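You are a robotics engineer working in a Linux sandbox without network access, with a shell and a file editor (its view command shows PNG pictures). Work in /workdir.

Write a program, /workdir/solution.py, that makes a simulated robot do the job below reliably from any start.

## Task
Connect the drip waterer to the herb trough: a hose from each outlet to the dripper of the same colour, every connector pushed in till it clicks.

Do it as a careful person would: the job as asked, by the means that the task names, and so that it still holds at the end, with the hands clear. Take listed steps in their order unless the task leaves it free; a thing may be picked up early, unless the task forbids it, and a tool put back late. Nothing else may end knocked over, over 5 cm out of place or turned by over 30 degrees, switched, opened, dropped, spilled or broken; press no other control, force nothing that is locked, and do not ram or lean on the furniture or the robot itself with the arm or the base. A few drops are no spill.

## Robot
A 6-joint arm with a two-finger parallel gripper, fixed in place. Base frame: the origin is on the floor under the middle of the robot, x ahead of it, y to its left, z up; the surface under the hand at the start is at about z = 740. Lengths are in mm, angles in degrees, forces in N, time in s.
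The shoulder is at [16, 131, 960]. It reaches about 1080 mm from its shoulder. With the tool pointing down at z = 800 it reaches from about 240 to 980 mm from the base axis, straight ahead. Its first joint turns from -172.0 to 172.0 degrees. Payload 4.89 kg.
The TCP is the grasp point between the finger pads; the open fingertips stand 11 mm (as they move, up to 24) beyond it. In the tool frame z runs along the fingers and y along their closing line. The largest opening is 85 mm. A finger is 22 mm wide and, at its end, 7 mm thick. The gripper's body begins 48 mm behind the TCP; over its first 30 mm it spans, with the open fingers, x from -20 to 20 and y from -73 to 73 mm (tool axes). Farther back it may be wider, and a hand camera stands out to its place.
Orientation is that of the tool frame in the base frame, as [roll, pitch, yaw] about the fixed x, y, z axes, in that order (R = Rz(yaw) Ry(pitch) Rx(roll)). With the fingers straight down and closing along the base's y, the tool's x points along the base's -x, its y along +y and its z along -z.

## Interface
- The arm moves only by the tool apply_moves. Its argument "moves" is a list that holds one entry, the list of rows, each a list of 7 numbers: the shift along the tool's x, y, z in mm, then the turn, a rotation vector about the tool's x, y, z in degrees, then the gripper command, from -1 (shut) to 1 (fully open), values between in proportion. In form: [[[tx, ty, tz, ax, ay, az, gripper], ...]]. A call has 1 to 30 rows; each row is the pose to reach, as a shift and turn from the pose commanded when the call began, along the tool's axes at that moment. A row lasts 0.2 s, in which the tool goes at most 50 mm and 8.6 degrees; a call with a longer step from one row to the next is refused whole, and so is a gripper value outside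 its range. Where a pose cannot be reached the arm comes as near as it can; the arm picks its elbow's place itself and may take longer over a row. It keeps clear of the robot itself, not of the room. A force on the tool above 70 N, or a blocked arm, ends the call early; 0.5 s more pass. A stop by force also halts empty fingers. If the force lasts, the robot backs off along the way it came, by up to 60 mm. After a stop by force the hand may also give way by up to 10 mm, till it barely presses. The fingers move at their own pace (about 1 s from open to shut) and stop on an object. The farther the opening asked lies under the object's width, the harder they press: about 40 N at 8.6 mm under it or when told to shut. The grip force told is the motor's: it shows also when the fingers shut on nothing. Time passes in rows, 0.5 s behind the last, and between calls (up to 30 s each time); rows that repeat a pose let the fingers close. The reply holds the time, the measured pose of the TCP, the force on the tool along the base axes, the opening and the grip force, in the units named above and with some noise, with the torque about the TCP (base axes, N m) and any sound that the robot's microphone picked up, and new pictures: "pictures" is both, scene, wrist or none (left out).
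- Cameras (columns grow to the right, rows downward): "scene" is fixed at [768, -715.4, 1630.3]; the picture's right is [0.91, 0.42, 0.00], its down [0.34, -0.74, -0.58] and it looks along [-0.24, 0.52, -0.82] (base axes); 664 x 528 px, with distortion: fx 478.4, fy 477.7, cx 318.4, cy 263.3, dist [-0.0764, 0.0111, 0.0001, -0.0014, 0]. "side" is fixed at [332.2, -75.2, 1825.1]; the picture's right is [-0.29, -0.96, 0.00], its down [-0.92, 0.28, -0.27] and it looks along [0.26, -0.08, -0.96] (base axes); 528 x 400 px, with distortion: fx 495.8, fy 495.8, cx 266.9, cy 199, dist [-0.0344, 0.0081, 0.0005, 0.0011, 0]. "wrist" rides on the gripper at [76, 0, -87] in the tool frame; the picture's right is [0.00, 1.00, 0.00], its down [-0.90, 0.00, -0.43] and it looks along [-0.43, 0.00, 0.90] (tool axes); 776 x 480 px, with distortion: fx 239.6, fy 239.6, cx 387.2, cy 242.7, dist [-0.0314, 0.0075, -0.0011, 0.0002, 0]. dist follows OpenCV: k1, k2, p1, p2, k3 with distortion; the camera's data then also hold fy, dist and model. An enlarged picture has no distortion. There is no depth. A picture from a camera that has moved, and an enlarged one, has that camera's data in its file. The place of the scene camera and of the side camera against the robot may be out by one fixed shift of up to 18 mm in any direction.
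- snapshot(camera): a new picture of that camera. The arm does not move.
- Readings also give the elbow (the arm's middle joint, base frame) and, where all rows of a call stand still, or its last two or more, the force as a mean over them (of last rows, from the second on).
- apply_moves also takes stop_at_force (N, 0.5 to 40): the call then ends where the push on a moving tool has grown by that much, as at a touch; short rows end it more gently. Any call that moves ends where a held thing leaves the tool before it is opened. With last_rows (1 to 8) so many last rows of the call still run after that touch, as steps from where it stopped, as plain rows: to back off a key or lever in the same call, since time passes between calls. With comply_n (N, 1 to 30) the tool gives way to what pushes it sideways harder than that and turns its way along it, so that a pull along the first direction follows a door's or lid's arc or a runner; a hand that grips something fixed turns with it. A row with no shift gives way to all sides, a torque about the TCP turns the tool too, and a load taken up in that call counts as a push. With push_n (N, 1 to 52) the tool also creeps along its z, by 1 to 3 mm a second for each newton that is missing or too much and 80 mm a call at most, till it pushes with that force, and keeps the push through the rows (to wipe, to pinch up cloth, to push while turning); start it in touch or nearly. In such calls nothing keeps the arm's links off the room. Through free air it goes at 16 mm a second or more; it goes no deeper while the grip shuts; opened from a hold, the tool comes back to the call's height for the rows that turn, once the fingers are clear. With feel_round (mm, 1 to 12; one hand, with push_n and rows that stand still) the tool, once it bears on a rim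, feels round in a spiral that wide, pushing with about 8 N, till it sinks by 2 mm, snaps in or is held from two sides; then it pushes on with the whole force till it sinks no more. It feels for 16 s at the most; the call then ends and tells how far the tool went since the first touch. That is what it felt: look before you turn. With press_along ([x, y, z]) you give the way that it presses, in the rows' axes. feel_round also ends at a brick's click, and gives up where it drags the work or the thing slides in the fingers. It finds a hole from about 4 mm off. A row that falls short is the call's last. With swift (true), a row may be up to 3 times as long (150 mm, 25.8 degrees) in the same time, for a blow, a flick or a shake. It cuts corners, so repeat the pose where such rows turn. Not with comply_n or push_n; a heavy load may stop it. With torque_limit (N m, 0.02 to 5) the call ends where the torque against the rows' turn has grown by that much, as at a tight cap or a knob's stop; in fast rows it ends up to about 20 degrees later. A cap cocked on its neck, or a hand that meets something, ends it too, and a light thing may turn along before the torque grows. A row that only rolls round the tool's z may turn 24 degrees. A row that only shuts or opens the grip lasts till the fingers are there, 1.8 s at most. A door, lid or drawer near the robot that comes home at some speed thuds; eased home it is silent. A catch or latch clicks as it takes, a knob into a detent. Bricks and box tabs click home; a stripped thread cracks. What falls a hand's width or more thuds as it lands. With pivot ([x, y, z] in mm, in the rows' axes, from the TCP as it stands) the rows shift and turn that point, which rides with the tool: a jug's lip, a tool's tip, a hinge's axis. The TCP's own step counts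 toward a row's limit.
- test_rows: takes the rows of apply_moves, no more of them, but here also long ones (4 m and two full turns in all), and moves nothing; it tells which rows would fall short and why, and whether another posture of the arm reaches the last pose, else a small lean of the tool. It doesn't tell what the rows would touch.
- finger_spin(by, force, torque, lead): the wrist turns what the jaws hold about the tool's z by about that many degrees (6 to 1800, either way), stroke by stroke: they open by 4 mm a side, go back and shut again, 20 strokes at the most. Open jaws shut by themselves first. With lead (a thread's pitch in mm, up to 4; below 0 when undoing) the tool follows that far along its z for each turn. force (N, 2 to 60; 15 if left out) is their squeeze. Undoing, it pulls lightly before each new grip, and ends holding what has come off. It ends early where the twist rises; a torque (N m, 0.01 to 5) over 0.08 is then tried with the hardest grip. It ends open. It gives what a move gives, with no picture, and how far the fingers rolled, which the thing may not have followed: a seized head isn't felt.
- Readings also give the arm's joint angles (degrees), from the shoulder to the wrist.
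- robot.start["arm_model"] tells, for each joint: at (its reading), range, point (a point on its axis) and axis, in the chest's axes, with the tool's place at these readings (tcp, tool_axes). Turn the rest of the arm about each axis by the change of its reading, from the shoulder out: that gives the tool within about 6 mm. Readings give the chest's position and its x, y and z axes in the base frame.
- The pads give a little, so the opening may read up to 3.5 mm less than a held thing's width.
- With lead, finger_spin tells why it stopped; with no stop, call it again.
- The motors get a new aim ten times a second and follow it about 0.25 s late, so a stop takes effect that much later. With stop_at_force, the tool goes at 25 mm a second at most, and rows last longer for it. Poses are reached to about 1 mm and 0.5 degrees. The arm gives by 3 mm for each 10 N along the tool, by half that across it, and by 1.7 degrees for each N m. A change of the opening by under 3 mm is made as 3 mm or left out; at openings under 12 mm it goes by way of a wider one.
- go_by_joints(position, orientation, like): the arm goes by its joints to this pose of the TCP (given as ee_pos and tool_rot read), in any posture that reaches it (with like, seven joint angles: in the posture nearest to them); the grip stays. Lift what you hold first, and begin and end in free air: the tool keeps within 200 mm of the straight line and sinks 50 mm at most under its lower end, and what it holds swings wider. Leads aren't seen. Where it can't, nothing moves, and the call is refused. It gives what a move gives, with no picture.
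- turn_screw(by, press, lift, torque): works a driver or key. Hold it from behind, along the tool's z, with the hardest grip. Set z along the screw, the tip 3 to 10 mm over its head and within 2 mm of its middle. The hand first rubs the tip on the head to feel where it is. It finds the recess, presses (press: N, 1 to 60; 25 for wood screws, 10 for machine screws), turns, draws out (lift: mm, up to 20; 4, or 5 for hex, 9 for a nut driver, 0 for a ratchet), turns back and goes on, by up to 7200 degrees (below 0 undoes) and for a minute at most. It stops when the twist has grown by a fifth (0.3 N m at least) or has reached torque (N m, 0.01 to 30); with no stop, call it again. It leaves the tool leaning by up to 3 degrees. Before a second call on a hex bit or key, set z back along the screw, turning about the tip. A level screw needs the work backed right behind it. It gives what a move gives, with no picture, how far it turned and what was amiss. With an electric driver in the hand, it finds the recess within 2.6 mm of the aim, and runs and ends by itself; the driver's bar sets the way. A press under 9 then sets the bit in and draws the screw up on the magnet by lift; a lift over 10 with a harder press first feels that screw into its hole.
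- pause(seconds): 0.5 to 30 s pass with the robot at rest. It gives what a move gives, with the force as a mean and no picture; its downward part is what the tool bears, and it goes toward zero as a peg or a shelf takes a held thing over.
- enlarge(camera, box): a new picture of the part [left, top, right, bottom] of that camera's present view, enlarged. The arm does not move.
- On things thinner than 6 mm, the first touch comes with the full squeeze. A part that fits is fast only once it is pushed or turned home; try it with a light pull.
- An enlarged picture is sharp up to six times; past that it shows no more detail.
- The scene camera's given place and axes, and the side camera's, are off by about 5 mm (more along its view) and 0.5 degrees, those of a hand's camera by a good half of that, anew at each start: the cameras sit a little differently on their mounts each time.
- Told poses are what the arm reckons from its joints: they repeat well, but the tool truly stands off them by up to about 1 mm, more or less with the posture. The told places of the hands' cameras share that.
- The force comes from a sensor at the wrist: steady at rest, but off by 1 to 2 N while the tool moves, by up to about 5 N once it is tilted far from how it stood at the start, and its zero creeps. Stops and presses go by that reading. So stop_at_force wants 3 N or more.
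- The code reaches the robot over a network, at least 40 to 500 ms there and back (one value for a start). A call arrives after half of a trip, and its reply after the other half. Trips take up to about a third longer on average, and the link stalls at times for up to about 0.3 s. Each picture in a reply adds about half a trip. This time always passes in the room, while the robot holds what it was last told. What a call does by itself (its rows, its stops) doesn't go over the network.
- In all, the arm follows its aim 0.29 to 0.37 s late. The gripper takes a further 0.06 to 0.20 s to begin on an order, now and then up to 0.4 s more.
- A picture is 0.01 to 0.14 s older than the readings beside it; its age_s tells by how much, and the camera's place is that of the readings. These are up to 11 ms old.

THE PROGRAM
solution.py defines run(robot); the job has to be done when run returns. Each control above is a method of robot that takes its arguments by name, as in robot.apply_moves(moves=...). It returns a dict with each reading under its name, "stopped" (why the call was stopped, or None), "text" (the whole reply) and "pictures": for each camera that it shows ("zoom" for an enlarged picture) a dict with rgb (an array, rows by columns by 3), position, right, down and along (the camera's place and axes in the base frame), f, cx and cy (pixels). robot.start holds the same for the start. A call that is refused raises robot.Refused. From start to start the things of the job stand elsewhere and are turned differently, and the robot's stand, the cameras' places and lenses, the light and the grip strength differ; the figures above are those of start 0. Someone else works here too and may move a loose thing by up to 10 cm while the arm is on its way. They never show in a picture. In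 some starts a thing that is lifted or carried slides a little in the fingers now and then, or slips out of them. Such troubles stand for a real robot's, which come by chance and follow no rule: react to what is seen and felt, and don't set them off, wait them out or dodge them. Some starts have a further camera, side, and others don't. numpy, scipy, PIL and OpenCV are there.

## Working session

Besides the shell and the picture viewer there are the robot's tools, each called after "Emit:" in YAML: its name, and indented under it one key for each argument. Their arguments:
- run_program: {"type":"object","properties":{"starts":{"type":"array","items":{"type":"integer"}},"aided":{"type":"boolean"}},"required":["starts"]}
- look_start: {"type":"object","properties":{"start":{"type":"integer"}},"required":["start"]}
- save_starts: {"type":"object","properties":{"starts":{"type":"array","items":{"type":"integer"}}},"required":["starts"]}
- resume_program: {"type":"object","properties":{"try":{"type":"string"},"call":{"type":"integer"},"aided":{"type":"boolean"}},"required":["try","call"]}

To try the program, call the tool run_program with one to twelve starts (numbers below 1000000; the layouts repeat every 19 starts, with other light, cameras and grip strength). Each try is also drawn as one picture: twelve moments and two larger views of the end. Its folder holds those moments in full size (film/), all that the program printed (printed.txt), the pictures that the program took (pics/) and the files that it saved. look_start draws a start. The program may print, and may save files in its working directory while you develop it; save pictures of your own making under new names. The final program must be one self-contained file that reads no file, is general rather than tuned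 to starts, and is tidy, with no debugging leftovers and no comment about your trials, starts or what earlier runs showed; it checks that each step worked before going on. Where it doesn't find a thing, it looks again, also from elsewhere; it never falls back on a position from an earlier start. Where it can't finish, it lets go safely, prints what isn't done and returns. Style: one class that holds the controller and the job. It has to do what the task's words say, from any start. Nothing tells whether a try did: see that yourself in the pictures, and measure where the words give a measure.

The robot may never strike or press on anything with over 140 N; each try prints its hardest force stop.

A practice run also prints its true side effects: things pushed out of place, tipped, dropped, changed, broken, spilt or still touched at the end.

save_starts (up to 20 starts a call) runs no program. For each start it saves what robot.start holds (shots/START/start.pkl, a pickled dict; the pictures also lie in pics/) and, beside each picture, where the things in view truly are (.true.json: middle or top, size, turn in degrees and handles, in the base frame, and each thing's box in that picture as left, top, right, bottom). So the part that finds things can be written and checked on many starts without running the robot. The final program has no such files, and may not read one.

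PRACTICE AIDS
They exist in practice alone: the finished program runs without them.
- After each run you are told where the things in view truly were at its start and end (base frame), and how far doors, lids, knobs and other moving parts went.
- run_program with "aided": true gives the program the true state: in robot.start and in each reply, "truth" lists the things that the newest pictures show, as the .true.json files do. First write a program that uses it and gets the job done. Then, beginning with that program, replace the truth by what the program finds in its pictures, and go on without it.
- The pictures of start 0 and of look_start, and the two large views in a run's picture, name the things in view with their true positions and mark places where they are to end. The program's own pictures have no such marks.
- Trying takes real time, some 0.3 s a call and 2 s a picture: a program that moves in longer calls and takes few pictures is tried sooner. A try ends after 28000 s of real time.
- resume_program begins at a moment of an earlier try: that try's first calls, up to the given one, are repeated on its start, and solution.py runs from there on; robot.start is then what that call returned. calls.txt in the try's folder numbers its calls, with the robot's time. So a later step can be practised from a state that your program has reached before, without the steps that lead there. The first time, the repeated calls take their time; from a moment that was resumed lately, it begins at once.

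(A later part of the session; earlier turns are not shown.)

```bash
cd /workdir; sed -n 1,520p dev/core.py
```

```text
"""Connects each outlet of a drip waterer to the dripper of the same colour in a herb trough.

Lengths are in mm and angles in degrees. A connector is a pair (middle of its body, unit vector
towards its tip); a tool pose is a pair (TCP, rotation matrix), both in the base frame.
"""
import collections
import colorsys
import contextlib
import itertools

import cv2
import numpy as np
from numpy.linalg import norm
from scipy import ndimage, optimize
from scipy.spatial import cKDTree
from scipy.spatial.distance import cdist
from scipy.spatial.transform import Rotation

EAST, UP = np.array([1.0, 0.0, 0.0]), np.array([0.0, 0.0, 1.0])
OUTLETS, DRIPPERS = 0, 1
HUES = {"red": 0, "orange": 25, "yellow": 50, "green": 120, "blue": 220, "purple": 285}

# The arm, and the joint angles that it is kept within.
UPPER_ARM, FOREARM, SIDE_STEP, WRIST_STEP, HAND = 425.0, 392.0, 134.0, 100.0, 242.3
JOINT_LOW = np.array([-165, -30, 12, -60, 20, -170])
JOINT_HIGH = np.array([165, 105, 154, 238, 144, 170])

# The hand, in the tool frame.
OPENING, FINGER_END, PAD_HALF = 30.0, 24.0, 11.0
GAZE = np.array([-0.15, 0.0, 0.99])  # middle of what the wrist camera sees past the fingers
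HAND_BOXES = [  # (x from, x to, y from, y to, z from, z to) at OPENING, mirrored in y
    (-11, 11, 15, 22, -10, 24), (-12, 12, 16, 29, -15, 6), (-14, 14, 16, 39, -45, -12),
    (-20, 20, 0, 63, -88, -45), (-39, 39, -39, 39, -215, -85), (-58, -38, -22, 22, -120, -70),
    (66, 96, -15, 15, -113, -82), (38, 84, -14, 14, -128, -105)]

# A connector, along its axis from the middle of its body, and its hose.
TIP, BODY, BOOT = 23.0, 12.0, 20.0
HOSE_LENGTH, TRACE_STEP = 405.0, 6.0
HANG = 175.0  # how far a hose's free end hangs below the other, when that is held upright
LANDINGS = np.array([(67, 21), (65, 32), (60, 43)])  # and how far beside and ahead of it
DETOURS = np.array([(0, 0), (40, 0), (0, -50), (40, -50), (60, -80)])  # of the held end; the free one follows half way

# How a connector looks.
FAR_EDGES = [  # straight pieces of one half of its outline: two ends of (along, towards the eye, sideways)
    ((11, 2.9, 7), (6, 2.9, 7)), ((6, 2.9, 7), (1, 2.9, 7)), ((0, 2.9, 7), (-5, 2.9, 7)), ((-5, 2.9, 7), (-10, 2.9, 7)),
    ((21.5, 0, 3), (19, 0, 3)), ((19, 0, 3), (16.5, 0, 3)), ((-15, 0, 4.2), (-19, 0, 3.5)), ((12, 7, 0), (12, 7, 2.6)),
    ((12, 6.4, 3.5), (12, 3.5, 6.4)), ((-12, 7, 0), (-12, 7, 2.6)), ((23, 2, 0), (23, 2, 1))]
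HELD_EDGES = [  # the same for what shows between the fingers; the last piece is the end of the tip
    ((21.5, 0, 3), (18.5, 0, 3)), ((18.5, 0, 3), (15.5, 0, 3)), ((11, 7, 2.9), (5, 7, 2.9)),
    ((-3, 7, 2.9), (-10, 7, 2.9)), ((-15, 0, 4.15), (-19, 0, 3.6)), ((12, 7, 0), (12, 7, 2.6)),
    ((12, 6.4, 3.5), (12, 3.5, 6.4)), ((-20, 3.5, 0), (-20, 2.9, 2)), ((22, 2.9, 0.8), (22, 1.8, 2.4)),
    ((22.1, 0, 2.9), (22.9, 0, 2.1)), ((23, 2, 0), (23, 1.6, 1.2))]
FAINT = {"looks": 0.2, "colour": 0.03}  # the step at which an edge counts half
FAR_FIT = [("looks", 5), ("looks", 4), ("looks", 3), ("looks", 2), ("colour", 1.2), ("colour", 1.2)]
HELD_FIT = [("colour", 0.8), ("colour", 0.5), ("colour", 0.3), ("colour", 0.3)]
GREY, BRASS, BLACK = 0, 1, 2
PATTERN = [(-15, GREY), (-9, GREY), (0, GREY), (9, GREY), (17, BRASS), (21, BRASS), (-25, BLACK), (-32, BLACK)]

# The waterer and the trough, measured from the tops of their sockets.
TABLE, SOCKET_RADIUS, OUTLET_HEIGHT = 740.0, 12.0, 85.0
CASES = [((0, 0, -60), (47, 107, 50)), ((26, 0, -74), (49, 178, 50))]  # middle and half size
PLANT_OFFSET, PLANT_RADIUS, PLANT_HEIGHT = 47.0, 22.0, 52.0
ARCH_HEIGHT, CLEAR_HEIGHT, EYE_HEIGHT = 215.0, 250.0, 385.0

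# The work. Places to search and to park in are given from the outlets: towards the trough, along the row.
LIFT, HOVER, TOUCH_DOWN, DEPTH, SET_BACK = 60.0, 20.0, 40.0, 3.0, 4.0
PATIENCE, TRIES = 10, 14  # failures after which a colour is put off, and given up
AWKWARD = 70  # the cost of a plan that is worth bettering
LEANS, ROUNDS, BACK_OFFS = np.arange(30, 86, 5), np.arange(0, 360, 15), (70, 170)
SEARCH = [(out, side * along) for out, along in ((0, 295), (80, 100), (200, 300), (0, 520), (-140, 120), (300, 100),
                                                 (200, 520), (0, 230)) for side in (1, -1)]
CLOSE_LOOKS = [  # (row to look at or None for both, eye from there, heading)
    (None, (-200, 0, 300), 180), (None, (-40, 200, 300), 90), (None, (-40, -200, 300), 270),
    (OUTLETS, (0, 50, 210), 120), (OUTLETS, (-60, -50, 210), 240), (DRIPPERS, (-80, 0, 230), 180)]
PARKING = list(itertools.product((-25, 50, 125, 200), (-345, -280, -220, -165, 165, 220, 280, 345), [0]))
PECKS = sorted(((1.6 * (a + b % 2 / 2), 1.4 * b) for a in range(-3, 4) for b in range(-2, 3)),
               key=lambda peck: np.hypot(peck[0], 1.3 * peck[1]))[:19]


def unit(v):
    return np.asarray(v, float) / norm(v, axis=-1, keepdims=True)


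def dot(a, b):
    return (a * b).sum(-1)


def across(v, axis):
    """The direction of v, less its part along the axis."""
    return unit(v - dot(v, axis)[..., None] * axis + 1e-9)


def frame(z, x):
    z, x = np.broadcast_arrays(unit(z), across(x, unit(z)))
    return np.stack([x, np.cross(z, x), z], -1)


def swung(v, axis, degrees):
    """v turned about an axis at right angles to it."""
    a = np.radians(degrees)[..., None]
    return np.cos(a) * v + np.sin(a) * np.cross(axis, v)


def angle(a, b):
    return np.degrees(np.arccos(np.clip(dot(unit(a), unit(b)), -1, 1)))


def yaw_between(a, b):
    """The turn about the vertical that takes one direction to another."""
    return np.degrees(np.arctan2(a[..., 0] * b[..., 1] - a[..., 1] * b[..., 0], dot(a[..., :2], b[..., :2])))


def ramp(x, zero, one):
    return np.clip((x - zero) / (one - zero), 0, 1)


def lattice(*axes):
    return np.stack(np.meshgrid(*axes, indexing="ij"), -1)


def project(view, points):
    """Pixels of points in a picture; what is behind the camera falls outside it."""
    d = (points - view["position"]) @ view["axes"]
    x, y = np.moveaxis(d[..., :2] / np.maximum(d[..., 2:], 1e-3), -1, 0)
    if view.get("dist") is not None:
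        r = np.minimum(x * x + y * y, 3)
        x, y = np.array([x, y]) * (1 + view["dist"][0] * r + view["dist"][1] * r * r)
    return np.stack([view["f"] * x + view["cx"], view.get("fy", view["f"]) * y + view["cy"]], -1)


def sample(image, pixels):
    flat = np.clip(pixels, -9, 9999).astype(np.float32).reshape(-1, 2)
    grid = np.pad(flat, ((0, -len(flat) % 1024), (0, 0))).reshape(-1, 1024, 2)
    values = cv2.remap(image, grid, None, cv2.INTER_LINEAR).reshape(-1, *image.shape[2:])
    return values[:len(flat)].reshape(pixels.shape[:-1] + image.shape[2:])


def top_view(view, middle, half, grain):
    """The picture redrawn on the level plane through `middle`, and the plane's points."""
    steps = np.arange(-half, half + grain / 2, grain)
    points = middle + lattice(steps, steps, [0])[:, :, 0]
    return sample(view["rgb"].astype(np.float32), project(view, points)), points


def ring_mean(image, inner, outer, grain):
    n = int(outer / grain) + 1
    radius = np.hypot(*np.mgrid[-n:n + 1, -n:n + 1]) * grain
    ring = ((radius >= inner) & (radius <= outer)).astype(np.float32)
    return cv2.filter2D(image, -1, ring / ring.sum())


def tint_match(pixels, colours):
    """How well pixels agree with colours, whatever their brightness."""
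    a, b = (rgb / (rgb.sum(-1, keepdims=True) + 10) for rgb in (pixels, colours))
    return np.exp(-dot(a - b, a - b) / 0.1 ** 2)


def peaks(score, size, least):
    found = np.argwhere((score == ndimage.maximum_filter(score, size)) & (score > least))
    return tuple(found[np.argsort(-score[tuple(found.T)])].T)


def socket_score(image, grain):
    """How much each place of a top view is an evenly coloured face round a colourless hole."""
    face = ring_mean(image, 5.5, 9.5, grain)
    spread = np.sqrt(np.maximum(ring_mean(image ** 2, 5.5, 9.5, grain) - face ** 2, 0).sum(-1))
    hole, colour = ring_mean(np.ptp(image, axis=-1), 0, 3.2, grain), np.ptp(face, axis=-1)
    return (colour - hole - 1.5 * spread) / (colour + 15), face


def find_hole(view, near, within):
    """Where the hole of a socket shows on the level plane through `near`, or None."""
    grain, border = 0.25, 40
    image, points = top_view(view, near, within + border * grain, grain)
    score, face = socket_score(image, grain)
    score = score[border:-border, border:-border]
    if score.max() < 0.15:
        return None
    best = tuple(np.add(np.unravel_index(score.argmax(), score.shape), border))
    pale, hole = ramp(np.ptp(image, axis=-1) / np.ptp(face[best]), 0.75, 0.3), points[best]
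    for _ in range(3):
        weight = pale * (norm(points - hole, axis=-1) < 5.5) + 1e-9
        hole = (points * weight[..., None]).sum((0, 1)) / weight.sum()
    return hole


def outline(view, middle, axis, edges):
    """Pixels of the ends of a connector's edge pieces."""
    towards = across(view["position"] - middle, axis)
    basis = np.stack([axis, towards, np.cross(axis, towards)], -2)
    both_halves = np.concatenate([edges, np.multiply(edges, [1, 1, -1])])
    return project(view, middle[..., None, None, :] + both_halves @ basis[..., None, :, :])


def edge_contrast(image, ends, offsets):
    """The image's step across each edge piece at offsets (pixels) from it, and the pieces' normals."""
    first, run = ends[..., 0, :], ends[..., 1, :] - ends[..., 0, :]
    normal = unit(run[..., ::-1] * [1, -1] + 1e-9)
    on_edge = first[..., None, :] + np.linspace(0.1, 0.9, 5)[:, None] * run[..., None, :]
    pixels = on_edge[..., None, :] + offsets[:, None] * normal[..., None, None, :]
    step = sample(image, pixels + normal[..., None, None, :]) - sample(image, pixels - normal[..., None, None, :])
    return norm(step.mean(-3), axis=-1), normal


def fit_connector(views, middle, axis, edges, rounds):
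    """Draws a connector's outline onto the edges in the pictures; gives it and the share of edges met.

    Each round names the image to use and how far (mm) to seek. Each of several pictures may be a little off.
    """
    basis = frame(axis, UP + [0.3, 0.2, 0])[:, :2]
    scales = [view["f"] / norm(middle - view["position"]) for view in views]
    priors = np.append(np.full(5, 0.02), np.full(2 * len(views), 0.5))

    def connector(x):
        return middle + x[:3], unit(axis + basis @ x[3:5] / BOOT)

    def outlines(x):
        return [outline(v, *connector(x), edges) + off * k for v, off, k in zip(views, x[5:].reshape(-1, 2), scales)]

    def gaps(x):
        return dot(np.mean(outlines(x), 2) - places, normals) / np.reshape(scales, (-1, 1))

    x, steps = np.zeros(len(priors)), np.linspace(-1, 1, 41)
    for image, reach in rounds:
        marks = []
        for view, ends, scale in zip(views, outlines(x), scales):
            contrast, normal = edge_contrast(view[image], ends, steps * reach * scale)
            crest = contrast == ndimage.maximum_filter1d(contrast, 3, axis=1)
            crest[:, [0, -1]] = False
            best = (crest * np.sqrt(contrast) * np.exp(-0.5 * steps ** 2)).argmax(1)
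            found = (crest * contrast)[np.arange(len(best)), best]
            mark = ends.mean(1) + normal * steps[best, None] * reach * scale
            marks.append((mark, normal, found / (found + FAINT[image])))
        places, normals, weights = map(np.array, zip(*marks))
        x = optimize.least_squares(lambda x: np.append(gaps(x) * weights, x * priors), x,
                                   loss="cauchy", f_scale=reach / 4).x
    return connector(x), np.mean((np.abs(gaps(x)) < reach / 2) & (weights > 0.25))


def likeness(view, middles, axes):
    """How much a picture looks as if connectors lay there: grey body, brass tip and black hose."""
    return np.mean([sample(view["looks"], project(view, middles + s * axes))[..., kind] for s, kind in PATTERN], axis=0)


def refit_connector(view, middle, axis):
    """A connector's shift from where it was seen before, by one picture; None if it does not show near there."""
    ray, steps = unit(middle - view["position"]), np.arange(-20, 21)
    shifts = lattice(steps, steps, [0]).reshape(-1, 3) @ frame(ray, axis).T
    axes, sideways = swung(axis, across(ray, axis), np.arange(-16, 17, 4)), unit(np.cross(ray, axis))
    score = sum(likeness(view, middle + shifts[:, None] + aside * sideways, axes) for aside in (-1.5, 1.5)) / 2
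    best, way = np.unravel_index((score - 0.005 * norm(shifts, axis=1)[:, None]).argmax(), score.shape)
    (found, _), met = fit_connector([view], middle + shifts[best], axes[way], FAR_EDGES, FAR_FIT[2:])
    ray, shift = unit(found - view["position"]), found - middle
    if met < 0.5 or score[best, way] < 0.5:
        return None
    return shift - ray * (shift[2] / ray[2] if ray[2] < -0.5 else shift @ ray)


def straight(start, goal):
    """The straight way between two poses, as a function of the share of it that is done."""
    turn = Rotation.from_matrix(start[1].T @ goal[1]).as_rotvec()
    return lambda share: (start[0] + share * (goal[0] - start[0]),
                          start[1] @ Rotation.from_rotvec(share * turn).as_matrix())


def paced(way, step, twist=8.0):
    """Poses along a way, at most `step` mm and `twist` degrees apart."""
    share = np.linspace(0, 1, 400)
    positions, turns = way(share[:, None])
    turned = np.degrees(Rotation.from_matrix(turns[:-1].swapaxes(1, 2) @ turns[1:]).magnitude())
    rows = np.append(0, np.cumsum(np.maximum(norm(np.diff(positions, axis=0), axis=1) / step, turned / twist) + 1e-9))
    return list(zip(*way(np.interp(np.linspace(0, rows[-1], int(rows[-1]) + 2)[1:], rows, share)[:, None])))


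def hand_balls():
    """The hand as balls (x, y, z, radius) in the tool frame."""
    balls = []
    for box in np.reshape(HAND_BOXES, (-1, 3, 2)):
        radius = np.ptp(box, axis=1).min() / 2
        axes = [np.linspace(a + radius, b - radius, int(np.ceil((b - a) / radius / 1.5 - 4 / 3 - 1e-6)) + 1)
                for a, b in box]
        balls += [(*p, radius) for p in lattice(*axes).reshape(-1, 3)]
        if radius < 30:
            balls += [(*p, 0) for p in lattice(*box).reshape(-1, 3)]
    return np.unique(np.concatenate([balls, np.multiply(balls, [1, -1, 1, 1])]), axis=0)


def grip_pose(middle, axis, heading, lean, depth):
    """The tool pose that holds a connector, leaning off its axis, with the fingers pointing along `heading`."""
    cos, sin = np.cos(np.radians(lean))[..., None], np.sin(np.radians(lean))[..., None]
    turn = frame(cos * axis + sin * heading, sin * axis - cos * heading)
    end = middle + (BODY - SET_BACK - PAD_HALF * sin) * axis + np.asarray(depth)[..., None] * heading
    return end - FINGER_END * turn[..., 2], turn


def holding_pose(held, heading, tip):
    """The tool pose that has a held connector upright with its tip at this place."""
    turn = frame(-UP, heading) @ frame(held[1], UP).T
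    return tip - turn @ (held[0] + TIP * held[1]), turn


def carry_yaws(connector, grips, seats):
    """How far a connector is twisted about the vertical between each way round of taking it and of seating it."""
    upright = Rotation.align_vectors([-UP], [connector[1]])[0]
    return yaw_between(upright.apply(grips[1][0, :, :, 1])[:, None], seats[1][0, :, :, 1])


def same_hose(one, other):
    """Whether two traces, from either end, run along the same hose."""
    return np.median(cdist(one, other).min(1)) < 8


def piece(connector, hose, at):
    """The piece of a loose end at a point of its hose, in the form of a connector; at 0 it is the connector itself."""
    return (hose[at], unit(hose[at - 2] - hose[at + 2])) if at else connector


def shell(connector):
    """Points in a connector's body that lie as deep under its skin as the middle of a hose does."""
    points = lattice([-4, 4], [-4, 4], np.linspace(3 - BODY, BODY - 3, 4)).reshape(-1, 3)
    return connector[0] + points @ frame(connector[1], UP).T


def u_shape(connector, end):
    """Points along a hose that leaves a connector and turns back to another end."""
    boot, axis = connector[0] - BOOT * connector[1], connector[1]
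    lead = (boot - end) @ axis
    leg = (HOSE_LENGTH - norm(boot - end - lead * axis) + lead) / 2
    corners = np.array([boot, boot - leg * axis, end - (leg - lead) * axis, end])
    lengths = np.append(0, np.cumsum(norm(np.diff(corners, axis=0), axis=1)))
    return np.transpose([np.interp(np.arange(0, HOSE_LENGTH, TRACE_STEP), lengths, x) for x in corners.T])


# A loose end is a connector with the points along its hose. The rest of a plan holds for a hose's first end only.
Plan = collections.namedtuple("Plan", "cost grip seat row connector hose landing detour", defaults=(None, None))


class Trouble(Exception):
    """A step that did not work out, and the tool poses that are better avoided from now on."""

    def __init__(self, what, *poses):
        super().__init__(what)
        self.poses = poses


class HoseJob:
    def __init__(self, robot):
        self.robot = robot
        self.shoulder = np.array(robot.start["chest position"]) + robot.start["arm_model"]["point"][0]
        self.clicks = self.surveys = self.layings = 0
        self.read(robot.start)
        self.aim, self.opening = self.pose, 85.0
        lens = self.view_of(robot.start["pictures"]["wrist"])
        self.lens = dict(lens, position=(lens["position"] - self.pose[0]) @ self.pose[1],
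                         axes=self.pose[1].T @ lens["axes"])
        self.mount = np.zeros(6)  # the wrist camera's shift and turn from where it is said to be
        self.white = np.full(3, 200.0)
        self.balls = hand_balls()
        self.sockets = np.zeros((2, 5, 3))  # [outlets or drippers, colour]
        self.colours = np.zeros((2, 5, 3))
        self.filled = np.zeros((2, 5), bool)
        self.hoses = {}  # colour: points along its hose
        self.free_ends = {}  # colour: where the second connector of its hose was last known to be
        self.spares = []  # (connector, points along its hose) for the ends of the loose hoses
        self.joined = np.zeros(5, bool)  # colours whose hose was seen to run from outlet to dripper
        self.failed = []  # tool poses at which a try went wrong
        self.trail = [self.aim]  # tool poses from where the fingers last shut
        self.top = TABLE + 10 + OUTLET_HEIGHT  # height of the outlets

    # ---------------------------------------------------------------- the arm

    def joints(self, position, turn):
        """Joint angles for tool poses (NaN if there are none), and points along the wrist and forearm."""
        z = turn[..., 2]
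        wrist = position - HAND * z - self.shoulder
        with np.errstate(invalid="ignore"):
            base = np.arctan2(wrist[..., 1], wrist[..., 0]) - np.arcsin(SIDE_STEP / norm(wrist[..., :2], axis=-1))
            ahead = swung(EAST, UP, np.degrees(base))
            left = np.cross(UP, ahead)
            pitch = np.degrees(np.arctan2(dot(z, ahead), z[..., 2])) % 360 - 90
            link = swung(UP, left, pitch)
            end = wrist - WRIST_STEP * link - SIDE_STEP * left
            elbow = np.arccos((dot(end, end) - UPPER_ARM ** 2 - FOREARM ** 2) / (2 * UPPER_ARM * FOREARM))
            lift = (np.arctan2(dot(end, ahead), end[..., 2])
                    - np.arctan2(FOREARM * np.sin(elbow), UPPER_ARM + FOREARM * np.cos(elbow)))
            roll = np.arctan2(-dot(turn[..., 0], np.cross(z, link)), -dot(turn[..., 0], link))
            base, lift, elbow, roll = np.degrees([base, lift, elbow, roll])
            q = np.stack([base, lift, elbow, lift + elbow - pitch + 90, angle(z, left), roll], -1)
        fore = swung(UP, left, lift + elbow)
        return q, self.shoulder + np.stack([wrist, end + SIDE_STEP * left, end, end - 100 * fore, end - 200 * fore], -2)

    def reaches(self, position, turn):
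        q = self.joints(position, turn)[0]
        base, lift = q[..., 0], q[..., 1]
        clear_of_stand = (lift > -6 - 0.3 * np.maximum(60 - base, 0)) & (base > -103 - 0.55 * np.maximum(lift - 22, 0))
        return ((q > JOINT_LOW) & (q < JOINT_HIGH)).all(-1) & clear_of_stand

    def tool_pose(self, q):
        base, lift, elbow, bend, swing, roll = np.moveaxis(q, -1, 0)
        left, pitch = swung(EAST, UP, base + 90), lift + elbow - bend + 90
        upper, fore, link = (swung(UP, left, degrees) for degrees in (lift, lift + elbow, pitch))
        z = swung(left, -link, swing)
        position = self.shoulder + UPPER_ARM * upper + FOREARM * fore + SIDE_STEP * left + WRIST_STEP * link + HAND * z
        return position, frame(z, -swung(link, z, roll))

    def read(self, reply):
        self.reply = reply
        turn = Rotation.from_euler("xyz", reply["tool_rot"], degrees=True).as_matrix()
        self.pose = np.array(reply["ee_pos"], float), turn
        self.force = np.array(reply.get("mean force", reply["ft_force"]), float)
        sounds = [line for line in reply["text"].splitlines() if line.startswith("heard")]
        self.clicks += any("snap" in line or "click" in line for line in sounds)

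    def follow(self, poses, **options):
        """Sends the tool through poses, one to a row; tells whether it got to the end.

        The force's zero changes as the tool tilts, so a call that watches the force turns only a little.
        """
        grip = min(self.opening / 42.5 - 1, 1.0)
        while poses:
            origin, axes = self.aim
            rows = np.array([[*(p - origin) @ axes, *Rotation.from_matrix(axes.T @ r).as_rotvec(degrees=True), grip]
                             for p, r in poses[:30]])
            count = np.cumprod(norm(rows[:, 3:6], axis=1) < (22 if options else 170)).sum()
            self.read(self.robot.apply_moves(moves=[rows[:count].tolist()], **options))
            if self.reply["stopped"] or "out of reach" in self.reply["text"]:
                self.aim = self.pose
                return False
            self.aim, poses = poses[count - 1], poses[count:]
        return True

    def go(self, position, turn=None, step=40.0, rest=0, **options):
        """Moves the tool along a straight line, then holds still for some rows."""
        goal = position, self.aim[1] if turn is None else turn
        return self.follow(paced(straight(self.aim, goal), step) + [goal] * rest, **options)

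    def settle(self):
        """Comes to rest in free air, so that the next move starts from the measured pose."""
        self.follow([self.aim] * 2)
        self.aim = self.pose

    def set_opening(self, opening):
        self.opening = opening
        self.follow([self.aim] * 4)

    def highest(self, position, turn):
        """The pose raised towards the free air above the hoses: straight up or, where the arm has to, aslant."""
        slants = np.multiply.outer([0, 0.25, 0.5], swung(EAST, UP, ROUNDS)).reshape(-1, 3)
        rises = np.arange(0, max(self.top + CLEAR_HEIGHT - position[2], 0) + 5, 10)
        above = position + rises[:, None] * (UP + slants[:, None])
        steps = np.cumprod(self.reaches(above[:, 1:], turn), 1).sum(1)
        outwards = slants @ across(position - self.sockets.mean((0, 1)), UP)
        best = (steps - 12 * norm(slants, axis=1) + outwards).argmax()
        return above[best, steps[best]], turn

    def sweep(self, start, goal, level):
        """The way between two poses that the joints allow, kept up at a level and within reach."""
        first, last = (self.joints(*pose)[0] for pose in (start, goal))
        if np.isnan(first + last).any():
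            return straight(start, goal)

        def way(lift, inward):
            def poses(share):
                positions, turns = self.tool_pose(first + share * (last - first))
                middle = np.minimum(1, 4 * np.minimum(share, 1 - share))
                line = start[0][2] + share * (goal[0][2] - start[0][2])
                wanted = line + middle * np.maximum(level - line, 0)
                return (positions + lift * np.maximum(wanted - positions[:, 2:], 0) * UP
                        + inward * middle * across(self.shoulder - positions, UP)), turns
            return poses

        ways = [way(lift, inward) for lift in (1, 0.7, 0.4, 0) for inward in (0, 50, -50, 100, -100)]
        return max(ways, key=lambda poses: self.reaches(*poses(np.linspace(0, 1, 40)[:, None])).sum())

    def travel(self, position, turn):
        """Moves the empty hand to a pose by way of the free air above the hoses."""
        self.go(*self.highest(*self.aim), step=48)
        return self.follow(paced(self.sweep(self.aim, (position, turn), self.top + CLEAR_HEIGHT), 48))

    def descend(self, position, turn):
        """Goes down to a pose, slowly and ready to stop once among the rigid things."""
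        slow, back = max(self.top + 110 - position[2], 0), self.aim[0] - position
        if back[2] > slow and not self.go(position + slow / back[2] * back, turn, step=35):
            return False
        return self.go(position, turn, step=5, stop_at_force=9)

    # ---------------------------------------------------------------- the things in the way

    def row_frame(self, row):
        """Middle and axes (away from the waterer's front, along the row, up) of a row of sockets."""
        middle = self.sockets[row].mean(0)
        along = np.linalg.svd(self.sockets[row] - middle)[2][0]
        away = np.cross(along, UP)
        return middle, frame(UP, away * np.sign(away @ np.diff(self.sockets.mean(1), axis=0)[0]))

    def ranks(self):
        """Each socket's number in its row, from -2 to 2."""
        return np.argsort(np.argsort(self.sockets @ self.row_frame(OUTLETS)[1][:, 1])) - 2

    def clearance(self, points):
        """Distance of points from the board, the waterer, the trough, its plants, the sockets and their plugs."""
        gap = points[..., 2] - (self.top - OUTLET_HEIGHT)
        posts = [(s, SOCKET_RADIUS) for s in self.sockets.reshape(-1, 3)]
        posts += [(s + (BODY + BOOT) * UP, 7.5) for s in self.sockets[self.filled]]
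        for row, (centre, half) in enumerate(CASES):
            middle, axes = self.row_frame(row)
            out = np.abs((points - middle) @ axes - centre) - half
            gap = np.minimum(gap, norm(np.maximum(out, 0), axis=-1) + np.minimum(out.max(-1), 0))
        posts += [(s + axes @ [PLANT_OFFSET, 0, PLANT_HEIGHT], PLANT_RADIUS) for s in self.sockets[DRIPPERS]]
        for top, radius in posts:
            beside = np.hypot(points[..., 0] - top[0], points[..., 1] - top[1]) - radius
            above = points[..., 2] - top[2]
            past_rim = (beside > 0) & (above > 0)
            gap = np.minimum(gap, np.where(past_rim, np.hypot(beside, above), np.maximum(beside, above)))
        return gap

    def blocked(self, eyes, points):
        """Whether the waterer or the trough stands between eyes and points."""
        hidden = False
        for row, (centre, half) in enumerate(CASES):
```

```bash
cd /workdir; sed -n 520,980p dev/core.py
```

```text
        for row, (centre, half) in enumerate(CASES):
            middle, axes = self.row_frame(row)
            eye, ray = (eyes - middle) @ axes - centre, (points - eyes) @ axes + 1e-9
            near, far = -eye / ray - half / np.abs(ray), -eye / ray + half / np.abs(ray)
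            hidden |= near.max(-1) < np.minimum(far.min(-1), 0.97)
        return hidden

    def in_sight(self, view, points):
        """Which points a picture shows, not hidden by the fingers, the waterer or the trough."""
        x, y = np.moveaxis(project(view, points), -1, 0)
        rows, columns = view["rgb"].shape[:2]
        shown = (x > 1) & (x < columns - 2) & (y > 1) & (y < min(rows - 2, view["cy"] + 0.16 * view["f"]))
        return shown & ~self.blocked(view["position"], points)

    # ---------------------------------------------------------------- pictures

    @staticmethod
    def view_of(picture, mount=np.zeros(6)):
        axes = np.column_stack([picture["right"], picture["down"], picture["along"]])
        return dict(picture, picture=picture, position=np.array(picture["position"]) + axes @ mount[:3],
                    axes=axes @ Rotation.from_rotvec(mount[3:], degrees=True).as_matrix())

    def prepare(self, view):
        """Adds the colour slopes, and the likeness of each pixel to a connector's body, its tip and a hose."""
        image = cv2.GaussianBlur((view["rgb"] / self.white).astype(np.float32), (0, 0), 0.8)
        red, green, blue = cv2.split(image)
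        light = image.max(-1)
        chroma = (light - image.min(-1)) / (light + 0.03)
        sunk = 1 - light / (cv2.morphologyEx(light, cv2.MORPH_CLOSE, np.ones((15, 15))) + 0.01)
        grey = ramp(chroma, 0.36, 0.2) * ramp(light, 0.15, 0.25) * ramp(light, 0.98, 0.85)
        brass = ramp(blue / (red + 0.02), 0.42, 0.27) * ramp(np.abs(green / (red + 0.01) - 0.76), 0.26, 0.14)
        black = np.maximum(ramp(light + 0.25 * np.maximum(chroma - 0.25, 0), 0.3, 0.18),
                           ramp(sunk, 0.35, 0.6) * ramp(light, 0.45, 0.3))
        view["looks"] = cv2.GaussianBlur(np.dstack([grey, brass, black]), (0, 0), 1.0)
        view["colour"] = image
        return view

    def enlarge(self, target, radius):
        """A wrist picture of the ball with this middle and radius."""
        position, turn = self.pose
        lens = dict(self.lens, position=position + turn @ self.lens["position"], axes=turn @ self.lens["axes"])
        size = np.array(lens["rgb"].shape[1::-1])
        half = np.minimum(size / size[1] * radius * lens["f"] / norm(target - lens["position"]), size / 2)
        middle = np.clip(project(lens, target), half, size - half)
        box = np.round(np.append(middle - half, middle + half)).astype(int).tolist()
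        reply = self.robot.enlarge(camera="wrist", box=box)
        return self.prepare(self.view_of(reply["pictures"]["zoom"], self.mount))

    def eye_poses(self, eyes, target, headings):
        """Tool poses [eye, heading] in which the wrist camera faces a target, and which of them can be taken up."""
        turns = frame(target - eyes[..., None, :], swung(EAST, UP, headings)) @ frame(GAZE, EAST).T
        positions = eyes[..., None, :] - turns @ self.lens["position"]
        lowest = positions[..., 2] + (turns[..., 2, :] @ self.balls[:, :3].T - self.balls[:, 3]).min(-1)
        tallest = self.top + (ARCH_HEIGHT if self.filled.any() else PLANT_HEIGHT)
        return positions, turns, self.reaches(positions, turns) & (lowest > tallest)

    def effort(self, positions, turns):
        q = self.joints(positions, turns)[0]
        return np.abs(q - np.delete(self.reply["joint angles"], 2)).sum(-1) + 0.3 * np.abs(q[..., 5])

    def look_from(self, eyes, target, headings=ROUNDS):
        """Brings the wrist camera to the handiest of these eyes, facing the target; gives its number, or None."""
        positions, turns, possible = self.eye_poses(np.reshape(eyes, (-1, 3)), target, headings)
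        if not possible.any():
            return None
        best = np.unravel_index(np.where(possible, self.effort(positions, turns), np.inf).argmin(), possible.shape)
        self.travel(positions[best], turns[best])
        self.settle()
        return best[0]

    def viewpoints(self, target, count, slant):
        """Eyes within reach that see a place from well-spread sides, about this far off the vertical."""
        self.surveys += 1
        ways = swung(EAST, UP, 37 * self.surveys + np.arange(0, 360, 20))
        heights = np.outer(EYE_HEIGHT - np.arange(4) * 35, UP)
        eyes = np.multiply.outer([5, 130, 200, 270, 340, 420], ways)[:, :, None] + heights
        eyes = np.append(target[:2], self.top) + eyes.reshape(-1, 3)
        eyes = eyes[self.eye_poses(eyes, target, ROUNDS)[2].any(1)]
        if len(eyes) < count:
            raise Trouble("a place could not be looked at")
        tilt, chosen = angle(eyes - target, UP), []
        cost = 0.3 * tilt + np.maximum(tilt - slant, 0) + 0.05 * np.abs(norm(eyes - target, axis=1) - 480)
        if self.sockets.any():
            cost += 60 * self.blocked(eyes, target)
        for _ in range(count):
            chosen.append(eyes[cost.argmin()])
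            cost += 70 * np.exp(-(angle(eyes - target, chosen[-1] - target) / 30) ** 2)
        return chosen

    def survey(self, target, radii, slant=33, count=5):
        """Pictures of a place from several sides; one list of them for each radius."""
        eyes, views = self.viewpoints(target, count, slant), []
        while eyes:
            eyes.pop(self.look_from(eyes, target))
            views.append([self.enlarge(target, radius) for radius in radii])
        return [list(same) for same in zip(*views)]

    def agreed(self, views, points, value):
        """The mean of value(view) over the pictures that show each point."""
        shown = np.array([self.in_sight(view, points) for view in views])
        return (shown * np.array([value(view) for view in views])).sum(0) / np.maximum(shown.sum(0), 2.5)

    # ---------------------------------------------------------------- finding things

    def spot_waterer(self, view):
        """(Sureness, middle) of the likeliest row of five differently coloured dots in a picture."""
        grain = 2.5
        image, points = top_view(view, np.array([100.0, 0, self.top]), 900, grain)
        ahead = angle(points - view["position"], view["axes"][:, 2]) < 63
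        vivid = np.ptp(image, axis=-1) / (image.max(-1) + 15) * ahead
        score = ring_mean(vivid, 0, 11, grain) - ring_mean(vivid, 17, 24, grain)
        found = tuple(index[:80] for index in peaks(score, 9, 0.1))
        dots, weights, colours = points[found], score[found], ring_mean(image, 0, 9, grain)[found]
        colours = colours / colours.sum(1, keepdims=True)
        best = 0.0, None
        for a, b in itertools.combinations(dots, 2):
            if 110 < norm(a - b) < 220:
                gaps = cdist(np.linspace(a, b, 5), dots)
                met = gaps.argmin(1)[gaps.min(1) < 7]
                sureness = weights[met].sum() * norm(colours[met] - colours[met].mean(0), axis=1).mean()
                if len(met) >= 4 and sureness > best[0]:
                    best = sureness, (a + b) / 2
        return best

    def likely_places(self):
        """Where the waterer seems to stand: first in the pictures of the start, then in new ones from round about."""
        pictures = self.robot.start["pictures"].values()
        for way in swung(EAST, UP, np.array([0, -50, 50, -100, 100, 0])):
            spots = [self.spot_waterer(self.view_of(picture)) for picture in pictures]
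            yield from (middle for sureness, middle in sorted(spots, key=lambda spot: -spot[0]) if sureness > 0)
            self.look_from(450 * way + (self.top + EYE_HEIGHT) * UP, 600 * way + self.top * UP)
            pictures = [self.robot.snapshot(camera=camera)["pictures"][camera] for camera in ("wrist", "scene")]

    def name_sockets(self, view, middle):
        """Picks the two rows of sockets out of a picture from above and pairs them by colour."""
        image, points = top_view(view, middle, 300, 1.0)
        score, face = socket_score(image, 1.0)
        found = tuple(index[:20] for index in peaks(score, 15, 0.15))
        places, colours = points[found], face[found] / face[found].sum(1, keepdims=True)
        rows = []
        for a, b in itertools.combinations(places, 2):
            gaps = cdist(np.linspace(a, b, 5), places)
            if gaps.min(1).max() < 5 and norm(a - b) > 100:
                rows.append((norm(a - b), gaps.argmin(1)))
        if len(rows) != 2:
            return False
        outlets, drippers = (row for _, row in sorted(rows, key=lambda row: row[0]))
        partner = optimize.linear_sum_assignment(cdist(colours[outlets], colours[drippers]))[1]
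        self.sockets, self.colours = places[[outlets, drippers[partner]]], face[found][[outlets, drippers[partner]]]
        return True

    def measure_sockets(self, views, first=False):
        """Fits two even rows to the holes that are seen; the first time, their height and the camera's mounting too."""
        near = self.sockets.reshape(-1, 3)
        seen = [(view["picture"], i, project(view, hole), norm(hole - view["position"]) / view["f"])
                for view in views for i in np.flatnonzero(self.in_sight(view, near) & ~self.filled.ravel())
                if (hole := find_hole(view, near[i], 12 if first else 6)) is not None]
        ranks = self.ranks()[..., None]
        pitches = (ranks * self.sockets).sum(1)[:, :2] / 10
        guess = np.concatenate([self.mount, self.sockets.mean(1).ravel(), pitches.ravel()])
        doubt = np.array([3] * 3 + [0.3] * 3 + [30] * 10 if first else [0.01] * 6 + [2, 2, 0.01] * 2 + [0.3] * 4)

        def places(x):
            return x[6:12].reshape(2, 1, 3) + ranks * np.pad(x[12:].reshape(2, 1, 2), ((0, 0), (0, 0), (0, 1)))

        def misfit(change):
            x = guess + change * doubt
            holes = places(x).reshape(-1, 3)
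            gaps = [(project(self.view_of(picture, x[:6]), holes[i]) - pixel) * scale / 0.3
                    for picture, i, pixel, scale in seen]
            return np.concatenate(gaps + [change])

        x = guess + doubt * optimize.least_squares(misfit, np.zeros(len(guess)), loss="soft_l1").x
        self.mount, self.sockets = x[:6], places(x)
        self.top = self.sockets[OUTLETS, :, 2].mean()

    def track_row(self, views, row):
        """Follows the waterer or the trough by its coloured sockets; tells whether it has been moved."""
        middle, half, grain = self.sockets[row].mean(0), 300, 2.0
        match = sum(tint_match(top_view(view, middle, half, grain)[0][:, :, None], self.colours[row]) for view in views)
        rings = cv2.split(ring_mean(match, 7, 12, grain) - ring_mean(match, 16, 22, grain))
        steps = np.arange(-130, 131, grain)
        shifts = lattice(steps, steps, [0]).reshape(-1, 1, 3)
        tries = middle + shifts + swung(self.sockets[row] - middle, UP, np.arange(-45, 46, 1.5)[:, None])[:, None]
        score = sum(sample(ring, ((tries[:, :, i] - middle)[..., 1::-1] + half) / grain)
                    for i, ring in enumerate(rings))
        moved = norm(tries - self.sockets[row], axis=-1).max(-1) > 5
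        if score[moved].max() < 1.15 * score[~moved].max():
            return False
        self.sockets[row] = tries[moved][score[moved].argmax()]
        return True

    def bareness(self, view, row, colour):
        """How much of a socket's face shows close round its hole, where a plug would hide it."""
        ring = self.sockets[row, colour] + 5.8 * swung(EAST, UP, ROUNDS)
        pixels = sample(view["rgb"].astype(np.float32), project(view, ring))
        return (tint_match(pixels, self.colours[row, colour]) > 0.3).mean()

    def seated(self, views, row, colour):
        """Whether a plug still hides the face of its socket."""
        bare = [self.bareness(view, row, colour) for view in views if self.in_sight(view, self.sockets[row, colour])]
        return sum(bare) <= 0.6 * len(bare)

    def find_sockets(self):
        """Finds the outlets and the drippers, then measures them from close by."""
        for place, (beyond, radius) in ((p, look) for p in self.likely_places() for look in ((70, 210), (0, 320))):
            middle = place + beyond * across(place - self.shoulder, UP)
            with contextlib.suppress(Trouble):
                (view,), = self.survey(middle, [radius], slant=0, count=1)
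                if self.name_sockets(view, middle):
                    break
        else:
            raise Trouble("the waterer and the trough were not found")
        outlets, axes = self.row_frame(OUTLETS)
        lid = outlets + lattice([-25, 25], np.arange(-90, 91, 10), [-10]).reshape(-1, 3) @ axes.T
        self.white = np.median(sample(view["rgb"].astype(np.float32), project(view, lid)), axis=0)
        middle, views = self.sockets.mean((0, 1)), [view]
        for row, eye, heading in CLOSE_LOOKS:
            target = middle if row is None else self.sockets[row].mean(0)
            facing = yaw_between(EAST, axes[:, 0]) + heading + np.array([-15, 0, 15])
            if any(self.look_from(target + axes @ eye, target, headings) is not None for headings in (facing, ROUNDS)):
                views.append(self.enlarge(target, 150 if row is None else 100))
        self.measure_sockets(views, first=True)

    def find_connectors(self, views, target, radius, least, apart):
        """The likeliest loose connectors round a place, as (likeness, share of edges met, connector)."""
        steps = np.arange(-radius, radius + 1, 4)
        heights = np.arange(self.top - OUTLET_HEIGHT - 13, max(self.top, target[2]) + 45, 4)
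        points = lattice(target[0] + steps, target[1] + steps, heights).reshape(-1, 3)

        def body_by_hose(view):
            scale = view["f"] / norm(target - view["position"])
            body = cv2.GaussianBlur(view["looks"][..., GREY], (0, 0), 3 * scale)
            hose = ndimage.maximum_filter(view["looks"][..., BLACK], int(56 * scale))
            return sample(body * hose, project(view, points))

        score = self.agreed(views, points, body_by_hose)
        order = np.argsort(-score)[:2500]
        points = points[order[score[order] > 0.4]]
        points = points[self.clearance(points + 18 * UP * (points[:, 2:] < self.top - OUTLET_HEIGHT + 6)) > 2]
        if not len(points):
            return []
        count = np.arange(200)
        rise = np.linspace(-1, 0.35, len(count))[:, None]
        axes = swung(EAST, UP, 137.5 * count) * np.sqrt(1 - rise ** 2) + rise * UP
        score = self.agreed(views, points[None], lambda view: likeness(view, points, axes[:, None]))
        found = []
        while score.max() > least and len(found) < 14:
            way, place = np.unravel_index(score.argmax(), score.shape)
            seeing = [view for view in views if self.in_sight(view, points[place])]
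            connector, met = fit_connector(seeing, points[place], axes[way], FAR_EDGES, FAR_FIT)
            found.append((score.max(), met, connector))
            offsets, beside = points - points[place], unit(np.cross(axes[way], UP) + 1e-9)
            score[:, (norm(offsets, axis=1) < apart) & (np.abs(offsets @ beside) < 11)] = 0
        return sorted(found, key=lambda find: -find[0] - find[1])

    def note_spares(self, place):
        """Adds the ends of the loose hoses round a place to the list."""
        wide, close = self.survey(place, [260, 130])
        plugs, half_done = self.sockets[self.filled] + BODY * UP, (self.filled.sum(0) == 1).any()
        for alike, met, connector in self.find_connectors(close, place, 130, 0.6, 20):
            known = np.concatenate([plugs, np.reshape([spare[0][0] for spare in self.spares], (-1, 3))])
            if alike + met < 1.25 or (norm(known - connector[0], axis=1) < 12).any():
                continue
            hose = self.trace_hose(wide, connector)
            if len(hose) < 9 or (alike + met < 1.6 and any(same_hose(hose[4:8], its[:16]) for _, its in self.spares)):
                continue
            whole = abs(TRACE_STEP * len(hose) - HOSE_LENGTH) < 25 and (cdist(hose, plugs + BOOT * UP) > 12).all()
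            if whole or (alike + met > 1.5 and not half_done):
                self.spares.append((connector, hose))

    def find_spares(self):
        """Looks for the loose hoses beside the waterer, then farther afield, till all are found."""
        middle, axes = self.row_frame(OUTLETS)
        wanted = (~self.filled.any(0)).sum()
        for count, (out, along) in enumerate(SEARCH):
            hoses = [hose for _, hose in self.spares]
            found = sum(not any(same_hose(hose, other) for other in hoses[:i]) for i, hose in enumerate(hoses))
            if len(hoses) >= 2 * wanted or (found >= wanted and count > 3):
                break
            with contextlib.suppress(Trouble):
                self.note_spares(middle + axes @ [out, along, 7 - OUTLET_HEIGHT])
        if not self.spares:
            raise Trouble("no loose hose was found")

    def find_free_end(self, colour):
        """The loose connector of a hose that has one end plugged in, and the hose from there on."""
        row = self.filled[:, colour].argmax()
        plug, wide, tried = (self.sockets[row, colour] + BODY * UP, -UP), [], []
        places, unlinked = [self.free_ends[colour]], []
        for radius in 48, 48, 48, 130, 130:
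            if radius > 48:
                places = [self.sockets[:, colour].mean(0), self.free_ends[colour]]
            places = [place for place in places if all(r < radius or norm(place - p) > 0.6 * r for p, r in tried)]
            if not places:
                continue
            tried.append((places.pop(), radius))
            more, close = self.survey(tried[-1][0], [290, max(radius, 80)], slant=38)
            wide += more
            if not self.seated(wide, row, colour):
                raise Trouble("a connector has come out of its socket")
            for alike, met, connector in self.find_connectors(close, *tried[-1], 0.45, radius / 7)[:radius // 12]:
                if met <= 0.6 or norm(self.sockets[self.filled] + BODY * UP - connector[0], axis=1).min() < 12:
                    continue
                if (hose := self.link(wide, connector, plug)) is not None:
                    return connector, hose
                if alike + met > 1.5 and all(norm(spare[0][0] - connector[0]) > 60 for spare in self.spares):
                    unlinked.append(connector)
            places += [self.trace_hose(views, plug)[-1] - 10 * UP for views in (more, wide)] + [self.hoses[colour][-1]]
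        if unlinked and len(self.spares) >= 2 * (~self.filled.any(0)).sum():  # it can belong to no other hose
            return unlinked[0], self.trace_hose(wide, unlinked[0])
        raise Trouble("the free end of a hose was not found")

    def inspect(self):
        """Sees where the sockets now stand, which plugs are still seated and how their hoses run."""
        for _ in range(3):
            wide, close = self.survey(self.sockets.mean((0, 1)) + 45 * UP, [300, 190])
            moved = [self.track_row(wide, row) for row in (OUTLETS, DRIPPERS)]
            self.measure_sockets(close)
            if not any(moved):
                break
        for row, colour in np.argwhere(self.filled):
            self.filled[row, colour] = self.seated(wide + close, row, colour)
        self.hoses, self.joined = {}, np.zeros(5, bool)
        for colour in np.flatnonzero(self.filled.any(0)):
            plugs = [(socket + BODY * UP, -UP) for socket in self.sockets[self.filled[:, colour], colour]]
            hose = self.link(wide, *plugs) if len(plugs) == 2 else None
            self.joined[colour] = hose is not None
            if hose is None:
                hose = np.concatenate([self.trace_hose(wide, plug) for plug in plugs])
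            self.hoses[colour] = hose

    def trace_hose(self, views, connector):
        """Points along the hose that leaves a connector, as far as the pictures agree on it."""
        step, (middle, axis) = TRACE_STEP, connector
        paths, ways, scores = (middle - BOOT * axis)[None, None], -axis[None], np.zeros(1)
        bends = np.radians([0] + [7] * 6 + [15] * 8 + [27] * 10)
        round_ = np.concatenate([np.linspace(0, 360, n, endpoint=False) for n in (1, 6, 8, 10)])
        best = -np.inf, paths[0]
        for _ in range(int(HOSE_LENGTH * 1.08 / step)):
            sideways = swung(across(np.array([0.6, 0.5, 0.62]), ways)[:, None], ways[:, None], round_)
            ways = (np.cos(bends)[:, None] * ways[:, None] + np.sin(bends)[:, None] * sideways).reshape(-1, 3)
            parent = np.repeat(np.arange(len(paths)), len(bends))
            points = paths[parent, -1] + step * ways
            black = self.agreed(views, points, lambda view: sample(view["looks"], project(view, points))[:, BLACK])
            scores = (scores[:, None] - 1.5 * bends ** 2).ravel() + black ** 2 - 0.3
            order = np.argsort(-scores)
            distinct = np.unique(np.round(np.hstack([points / 2.5, ways * 3]))[order], axis=0, return_index=True)[1]
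            keep = order[np.sort(distinct)[:150]]
            paths, ways, scores = np.concatenate([paths[parent[keep]], points[keep, None]], 1), ways[keep], scores[keep]
            if scores[0] > best[0]:
                best = scores[0], paths[0]
        return best[1]

    def link(self, views, first, last):
        """The hose between two connectors, if the traces from both meet where they add up to its length; else None."""
        one, other = self.trace_hose(views, first), self.trace_hose(views, last)
        lengths = TRACE_STEP * np.add.outer(np.arange(len(one)), np.arange(len(other)))
        gaps = cdist(one, other) + np.maximum(np.abs(lengths - HOSE_LENGTH) - 12, 0)
        i, j = np.unravel_index(gaps.argmin(), gaps.shape)
        return np.concatenate([one[:i], other[j::-1]]) if gaps.min() < 9 else None

    def fit_held(self, view, held):
        """Finds the connector between the fingers, where it may have slid or tilted; gives it in the tool frame."""
        (position, turn), sideways = self.pose, self.pose[1][:, 1]
        middle, axis = position + turn @ (held[0] * [1, 0, 1]), turn @ unit(held[1] * [1, 0, 1])
        edges = np.array(HELD_EDGES)
        edges[-1, :, 1] *= np.sign((middle + TIP * axis - view["position"]) @ axis)
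        scale = view["f"] / norm(middle - view["position"])
        image = cv2.GaussianBlur(view["colour"], (0, 0), 0.3 * scale)
        along, deep, tilt, aside = np.arange(-9, 9.1, 0.5), np.arange(-8, 8.1, 2), np.arange(-24, 25, 3), [-0.7, 0, 0.7]
        tries = lattice(along, deep, tilt, aside).reshape(-1, 4)
        middles = middle + tries[:, [0, 1, 3]] @ [axis, np.cross(sideways, axis), sideways]
        axes = swung(axis, sideways, tries[:, 2])

        def strength(image, middle, axis):
            contrast = edge_contrast(image, outline(view, middle, axis, edges), np.zeros(1))[0]
            return (contrast / (contrast + FAINT["colour"])).mean((-1, -2))

        score, fits = strength(image, middles, axes) - 0.02 * norm(tries / [9, 9, 24, 9], axis=1), []
        for _ in range(8):
            best = score.argmax()
            fits.append(fit_connector([view], middles[best], axes[best], edges, HELD_FIT))
            score[np.abs((tries - tries[best]) / [1.2, 3, 4, 9]).max(1) < 1] = 0
        (middle, axis), met = max(fits, key=lambda fit: strength(view["colour"], *fit[0]))
        return ((middle - position) @ turn, axis @ turn), met

    # ---------------------------------------------------------------- planning

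    def others(self, colour):
        """The plugged hoses of the other colours."""
        return [hose for other, hose in self.hoses.items() if other != colour]

    def around(self, colour, hose, at=0):
        """The hoses that the hand has to mind when it takes a hose at one of its points; last, the rest of that one."""
        loose, own = [], [hose[np.abs(np.arange(len(hose)) - at) > 5]]
        for connector, other in self.spares:
            if not same_hose(other, hose):
                loose.append(np.vstack([shell(connector), other]))
            elif at or other is not hose:
                own.append(shell(connector))
        return self.others(colour) + loose + [np.vstack(own)]

    def room(self, positions, turns, hoses):
        """For tool poses: the arm's distance from rigid things (NaN if out of reach) and from these hoses."""
        reached = self.reaches(positions, turns)
        rigid, soft = np.full(reached.shape, np.nan), np.full(reached.shape, 99.0)
        positions, turns = positions[reached], np.broadcast_to(turns, reached.shape + (3, 3))[reached]
        hand = positions[:, None] + self.balls[:, :3] @ turns.swapaxes(1, 2)
        points = np.concatenate([hand, self.joints(positions, turns)[1]], 1)
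        radii = np.append(self.balls[:, 3], [55, 62, 68, 55, 55])
        gaps = points[..., 2] - self.top - PLANT_HEIGHT - 5
        low = gaps - radii < 10
        gaps[low] = self.clearance(points[low])
        rigid[reached] = (gaps - radii).min(1)
        if hoses:
            tree = cKDTree(np.concatenate(hoses)[::2])
            soft[reached] = np.minimum((tree.query(points, distance_upper_bound=70)[0] - radii).min(1), 99)
        return rigid, soft

    def pose_costs(self, positions, turns, hoses, margin=8):
        """What it costs to pass through tool poses: much if the hand presses into a hose, which may then trap it."""
        rigid, soft = self.room(positions, turns, hoses)
        cost = np.maximum(margin - rigid, 0) + 0.3 * np.clip(12 - soft, 0, 25) + 0.7 * np.clip(-2 - soft, 0, 15)
        return np.where(rigid <= 0.5, np.inf, cost)

    def way_costs(self, positions, turns, hoses):
        """What it costs to reach and leave tool poses, for each length of backing off along the fingers."""
        def leg(back, up, margin=8):
            cost = self.pose_costs(positions - back * turns[..., 2] + up * UP, turns, hoses, margin)
            return np.where(np.isnan(cost), 2 if up > 60 else np.inf, cost)

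        shared = leg(0, 0, margin=3)
        positions = np.where(np.isfinite(shared)[..., None], positions, np.nan)
        shared = shared + sum(leg(back, up) for back, up in ((20, 0), (45, 0), (70, 0), (0, 45), (0, 100), (0, 160)))
        return np.array([shared + 0.01 * back + sum(leg(part, 0) for part in range(back, 70, -50))
                         + sum(leg(back, up) for up in range(50, 250 - back, 60)) for back in BACK_OFFS])

    def backed_off(self, pose, hoses):
        """The pose drawn back along the fingers to where the hand is free to rise."""
        back = BACK_OFFS[self.way_costs(pose[0][None], pose[1][None], hoses).argmin()]
        return pose[0] - back * pose[1][:, 2], pose[1]

    def grips(self, connector, hoses):
        """Places, turns and costs [lean, way round] of the tool poses that hold a connector as deep as can be.

        Where a hose lies close beside it, the finger on that side goes down midway between the two.
        """
        sunk = max(self.top - OUTLET_HEIGHT + 6 - connector[0][2], 0) * UP  # it may lie off the board, on the table
        middle, axis = connector[0] + sunk, connector[1]
        headings = swung(across(-UP + 1e-3 * EAST, axis), axis, ROUNDS)
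        depths = np.arange(-6, 7, 0.5)[:, None, None]
        positions, turns = grip_pose(middle, axis, headings, LEANS[:, None], depths)
        ends = lattice([-PAD_HALF, PAD_HALF], [-OPENING / 2 - 7, -7, 7, OPENING / 2 + 7], [FINGER_END]).reshape(-1, 3)
        gap = self.clearance(positions[..., None, :] + ends @ turns.swapaxes(-1, -2)).min(-1)
        bite = depths + PAD_HALF * np.cos(np.radians(LEANS))[:, None]
        cost = np.maximum(3 - gap, 0) + 0.5 * np.abs(depths - DEPTH) + 3 * np.maximum(6.5 - bite, 0)
        cost[(gap < 0.8) | (bite < 3.8)] = np.inf
        positions = np.take_along_axis(positions, cost.argmin(0)[None, :, :, None], 0)[0]
        x, y, z = np.moveaxis((np.vstack(hoses + [UP]) + sunk - positions[..., None, :]) @ turns, -1, 0)
        passed = (np.abs(x) < PAD_HALF + 4) & (z > -10) & (z < FINGER_END + 4)
```

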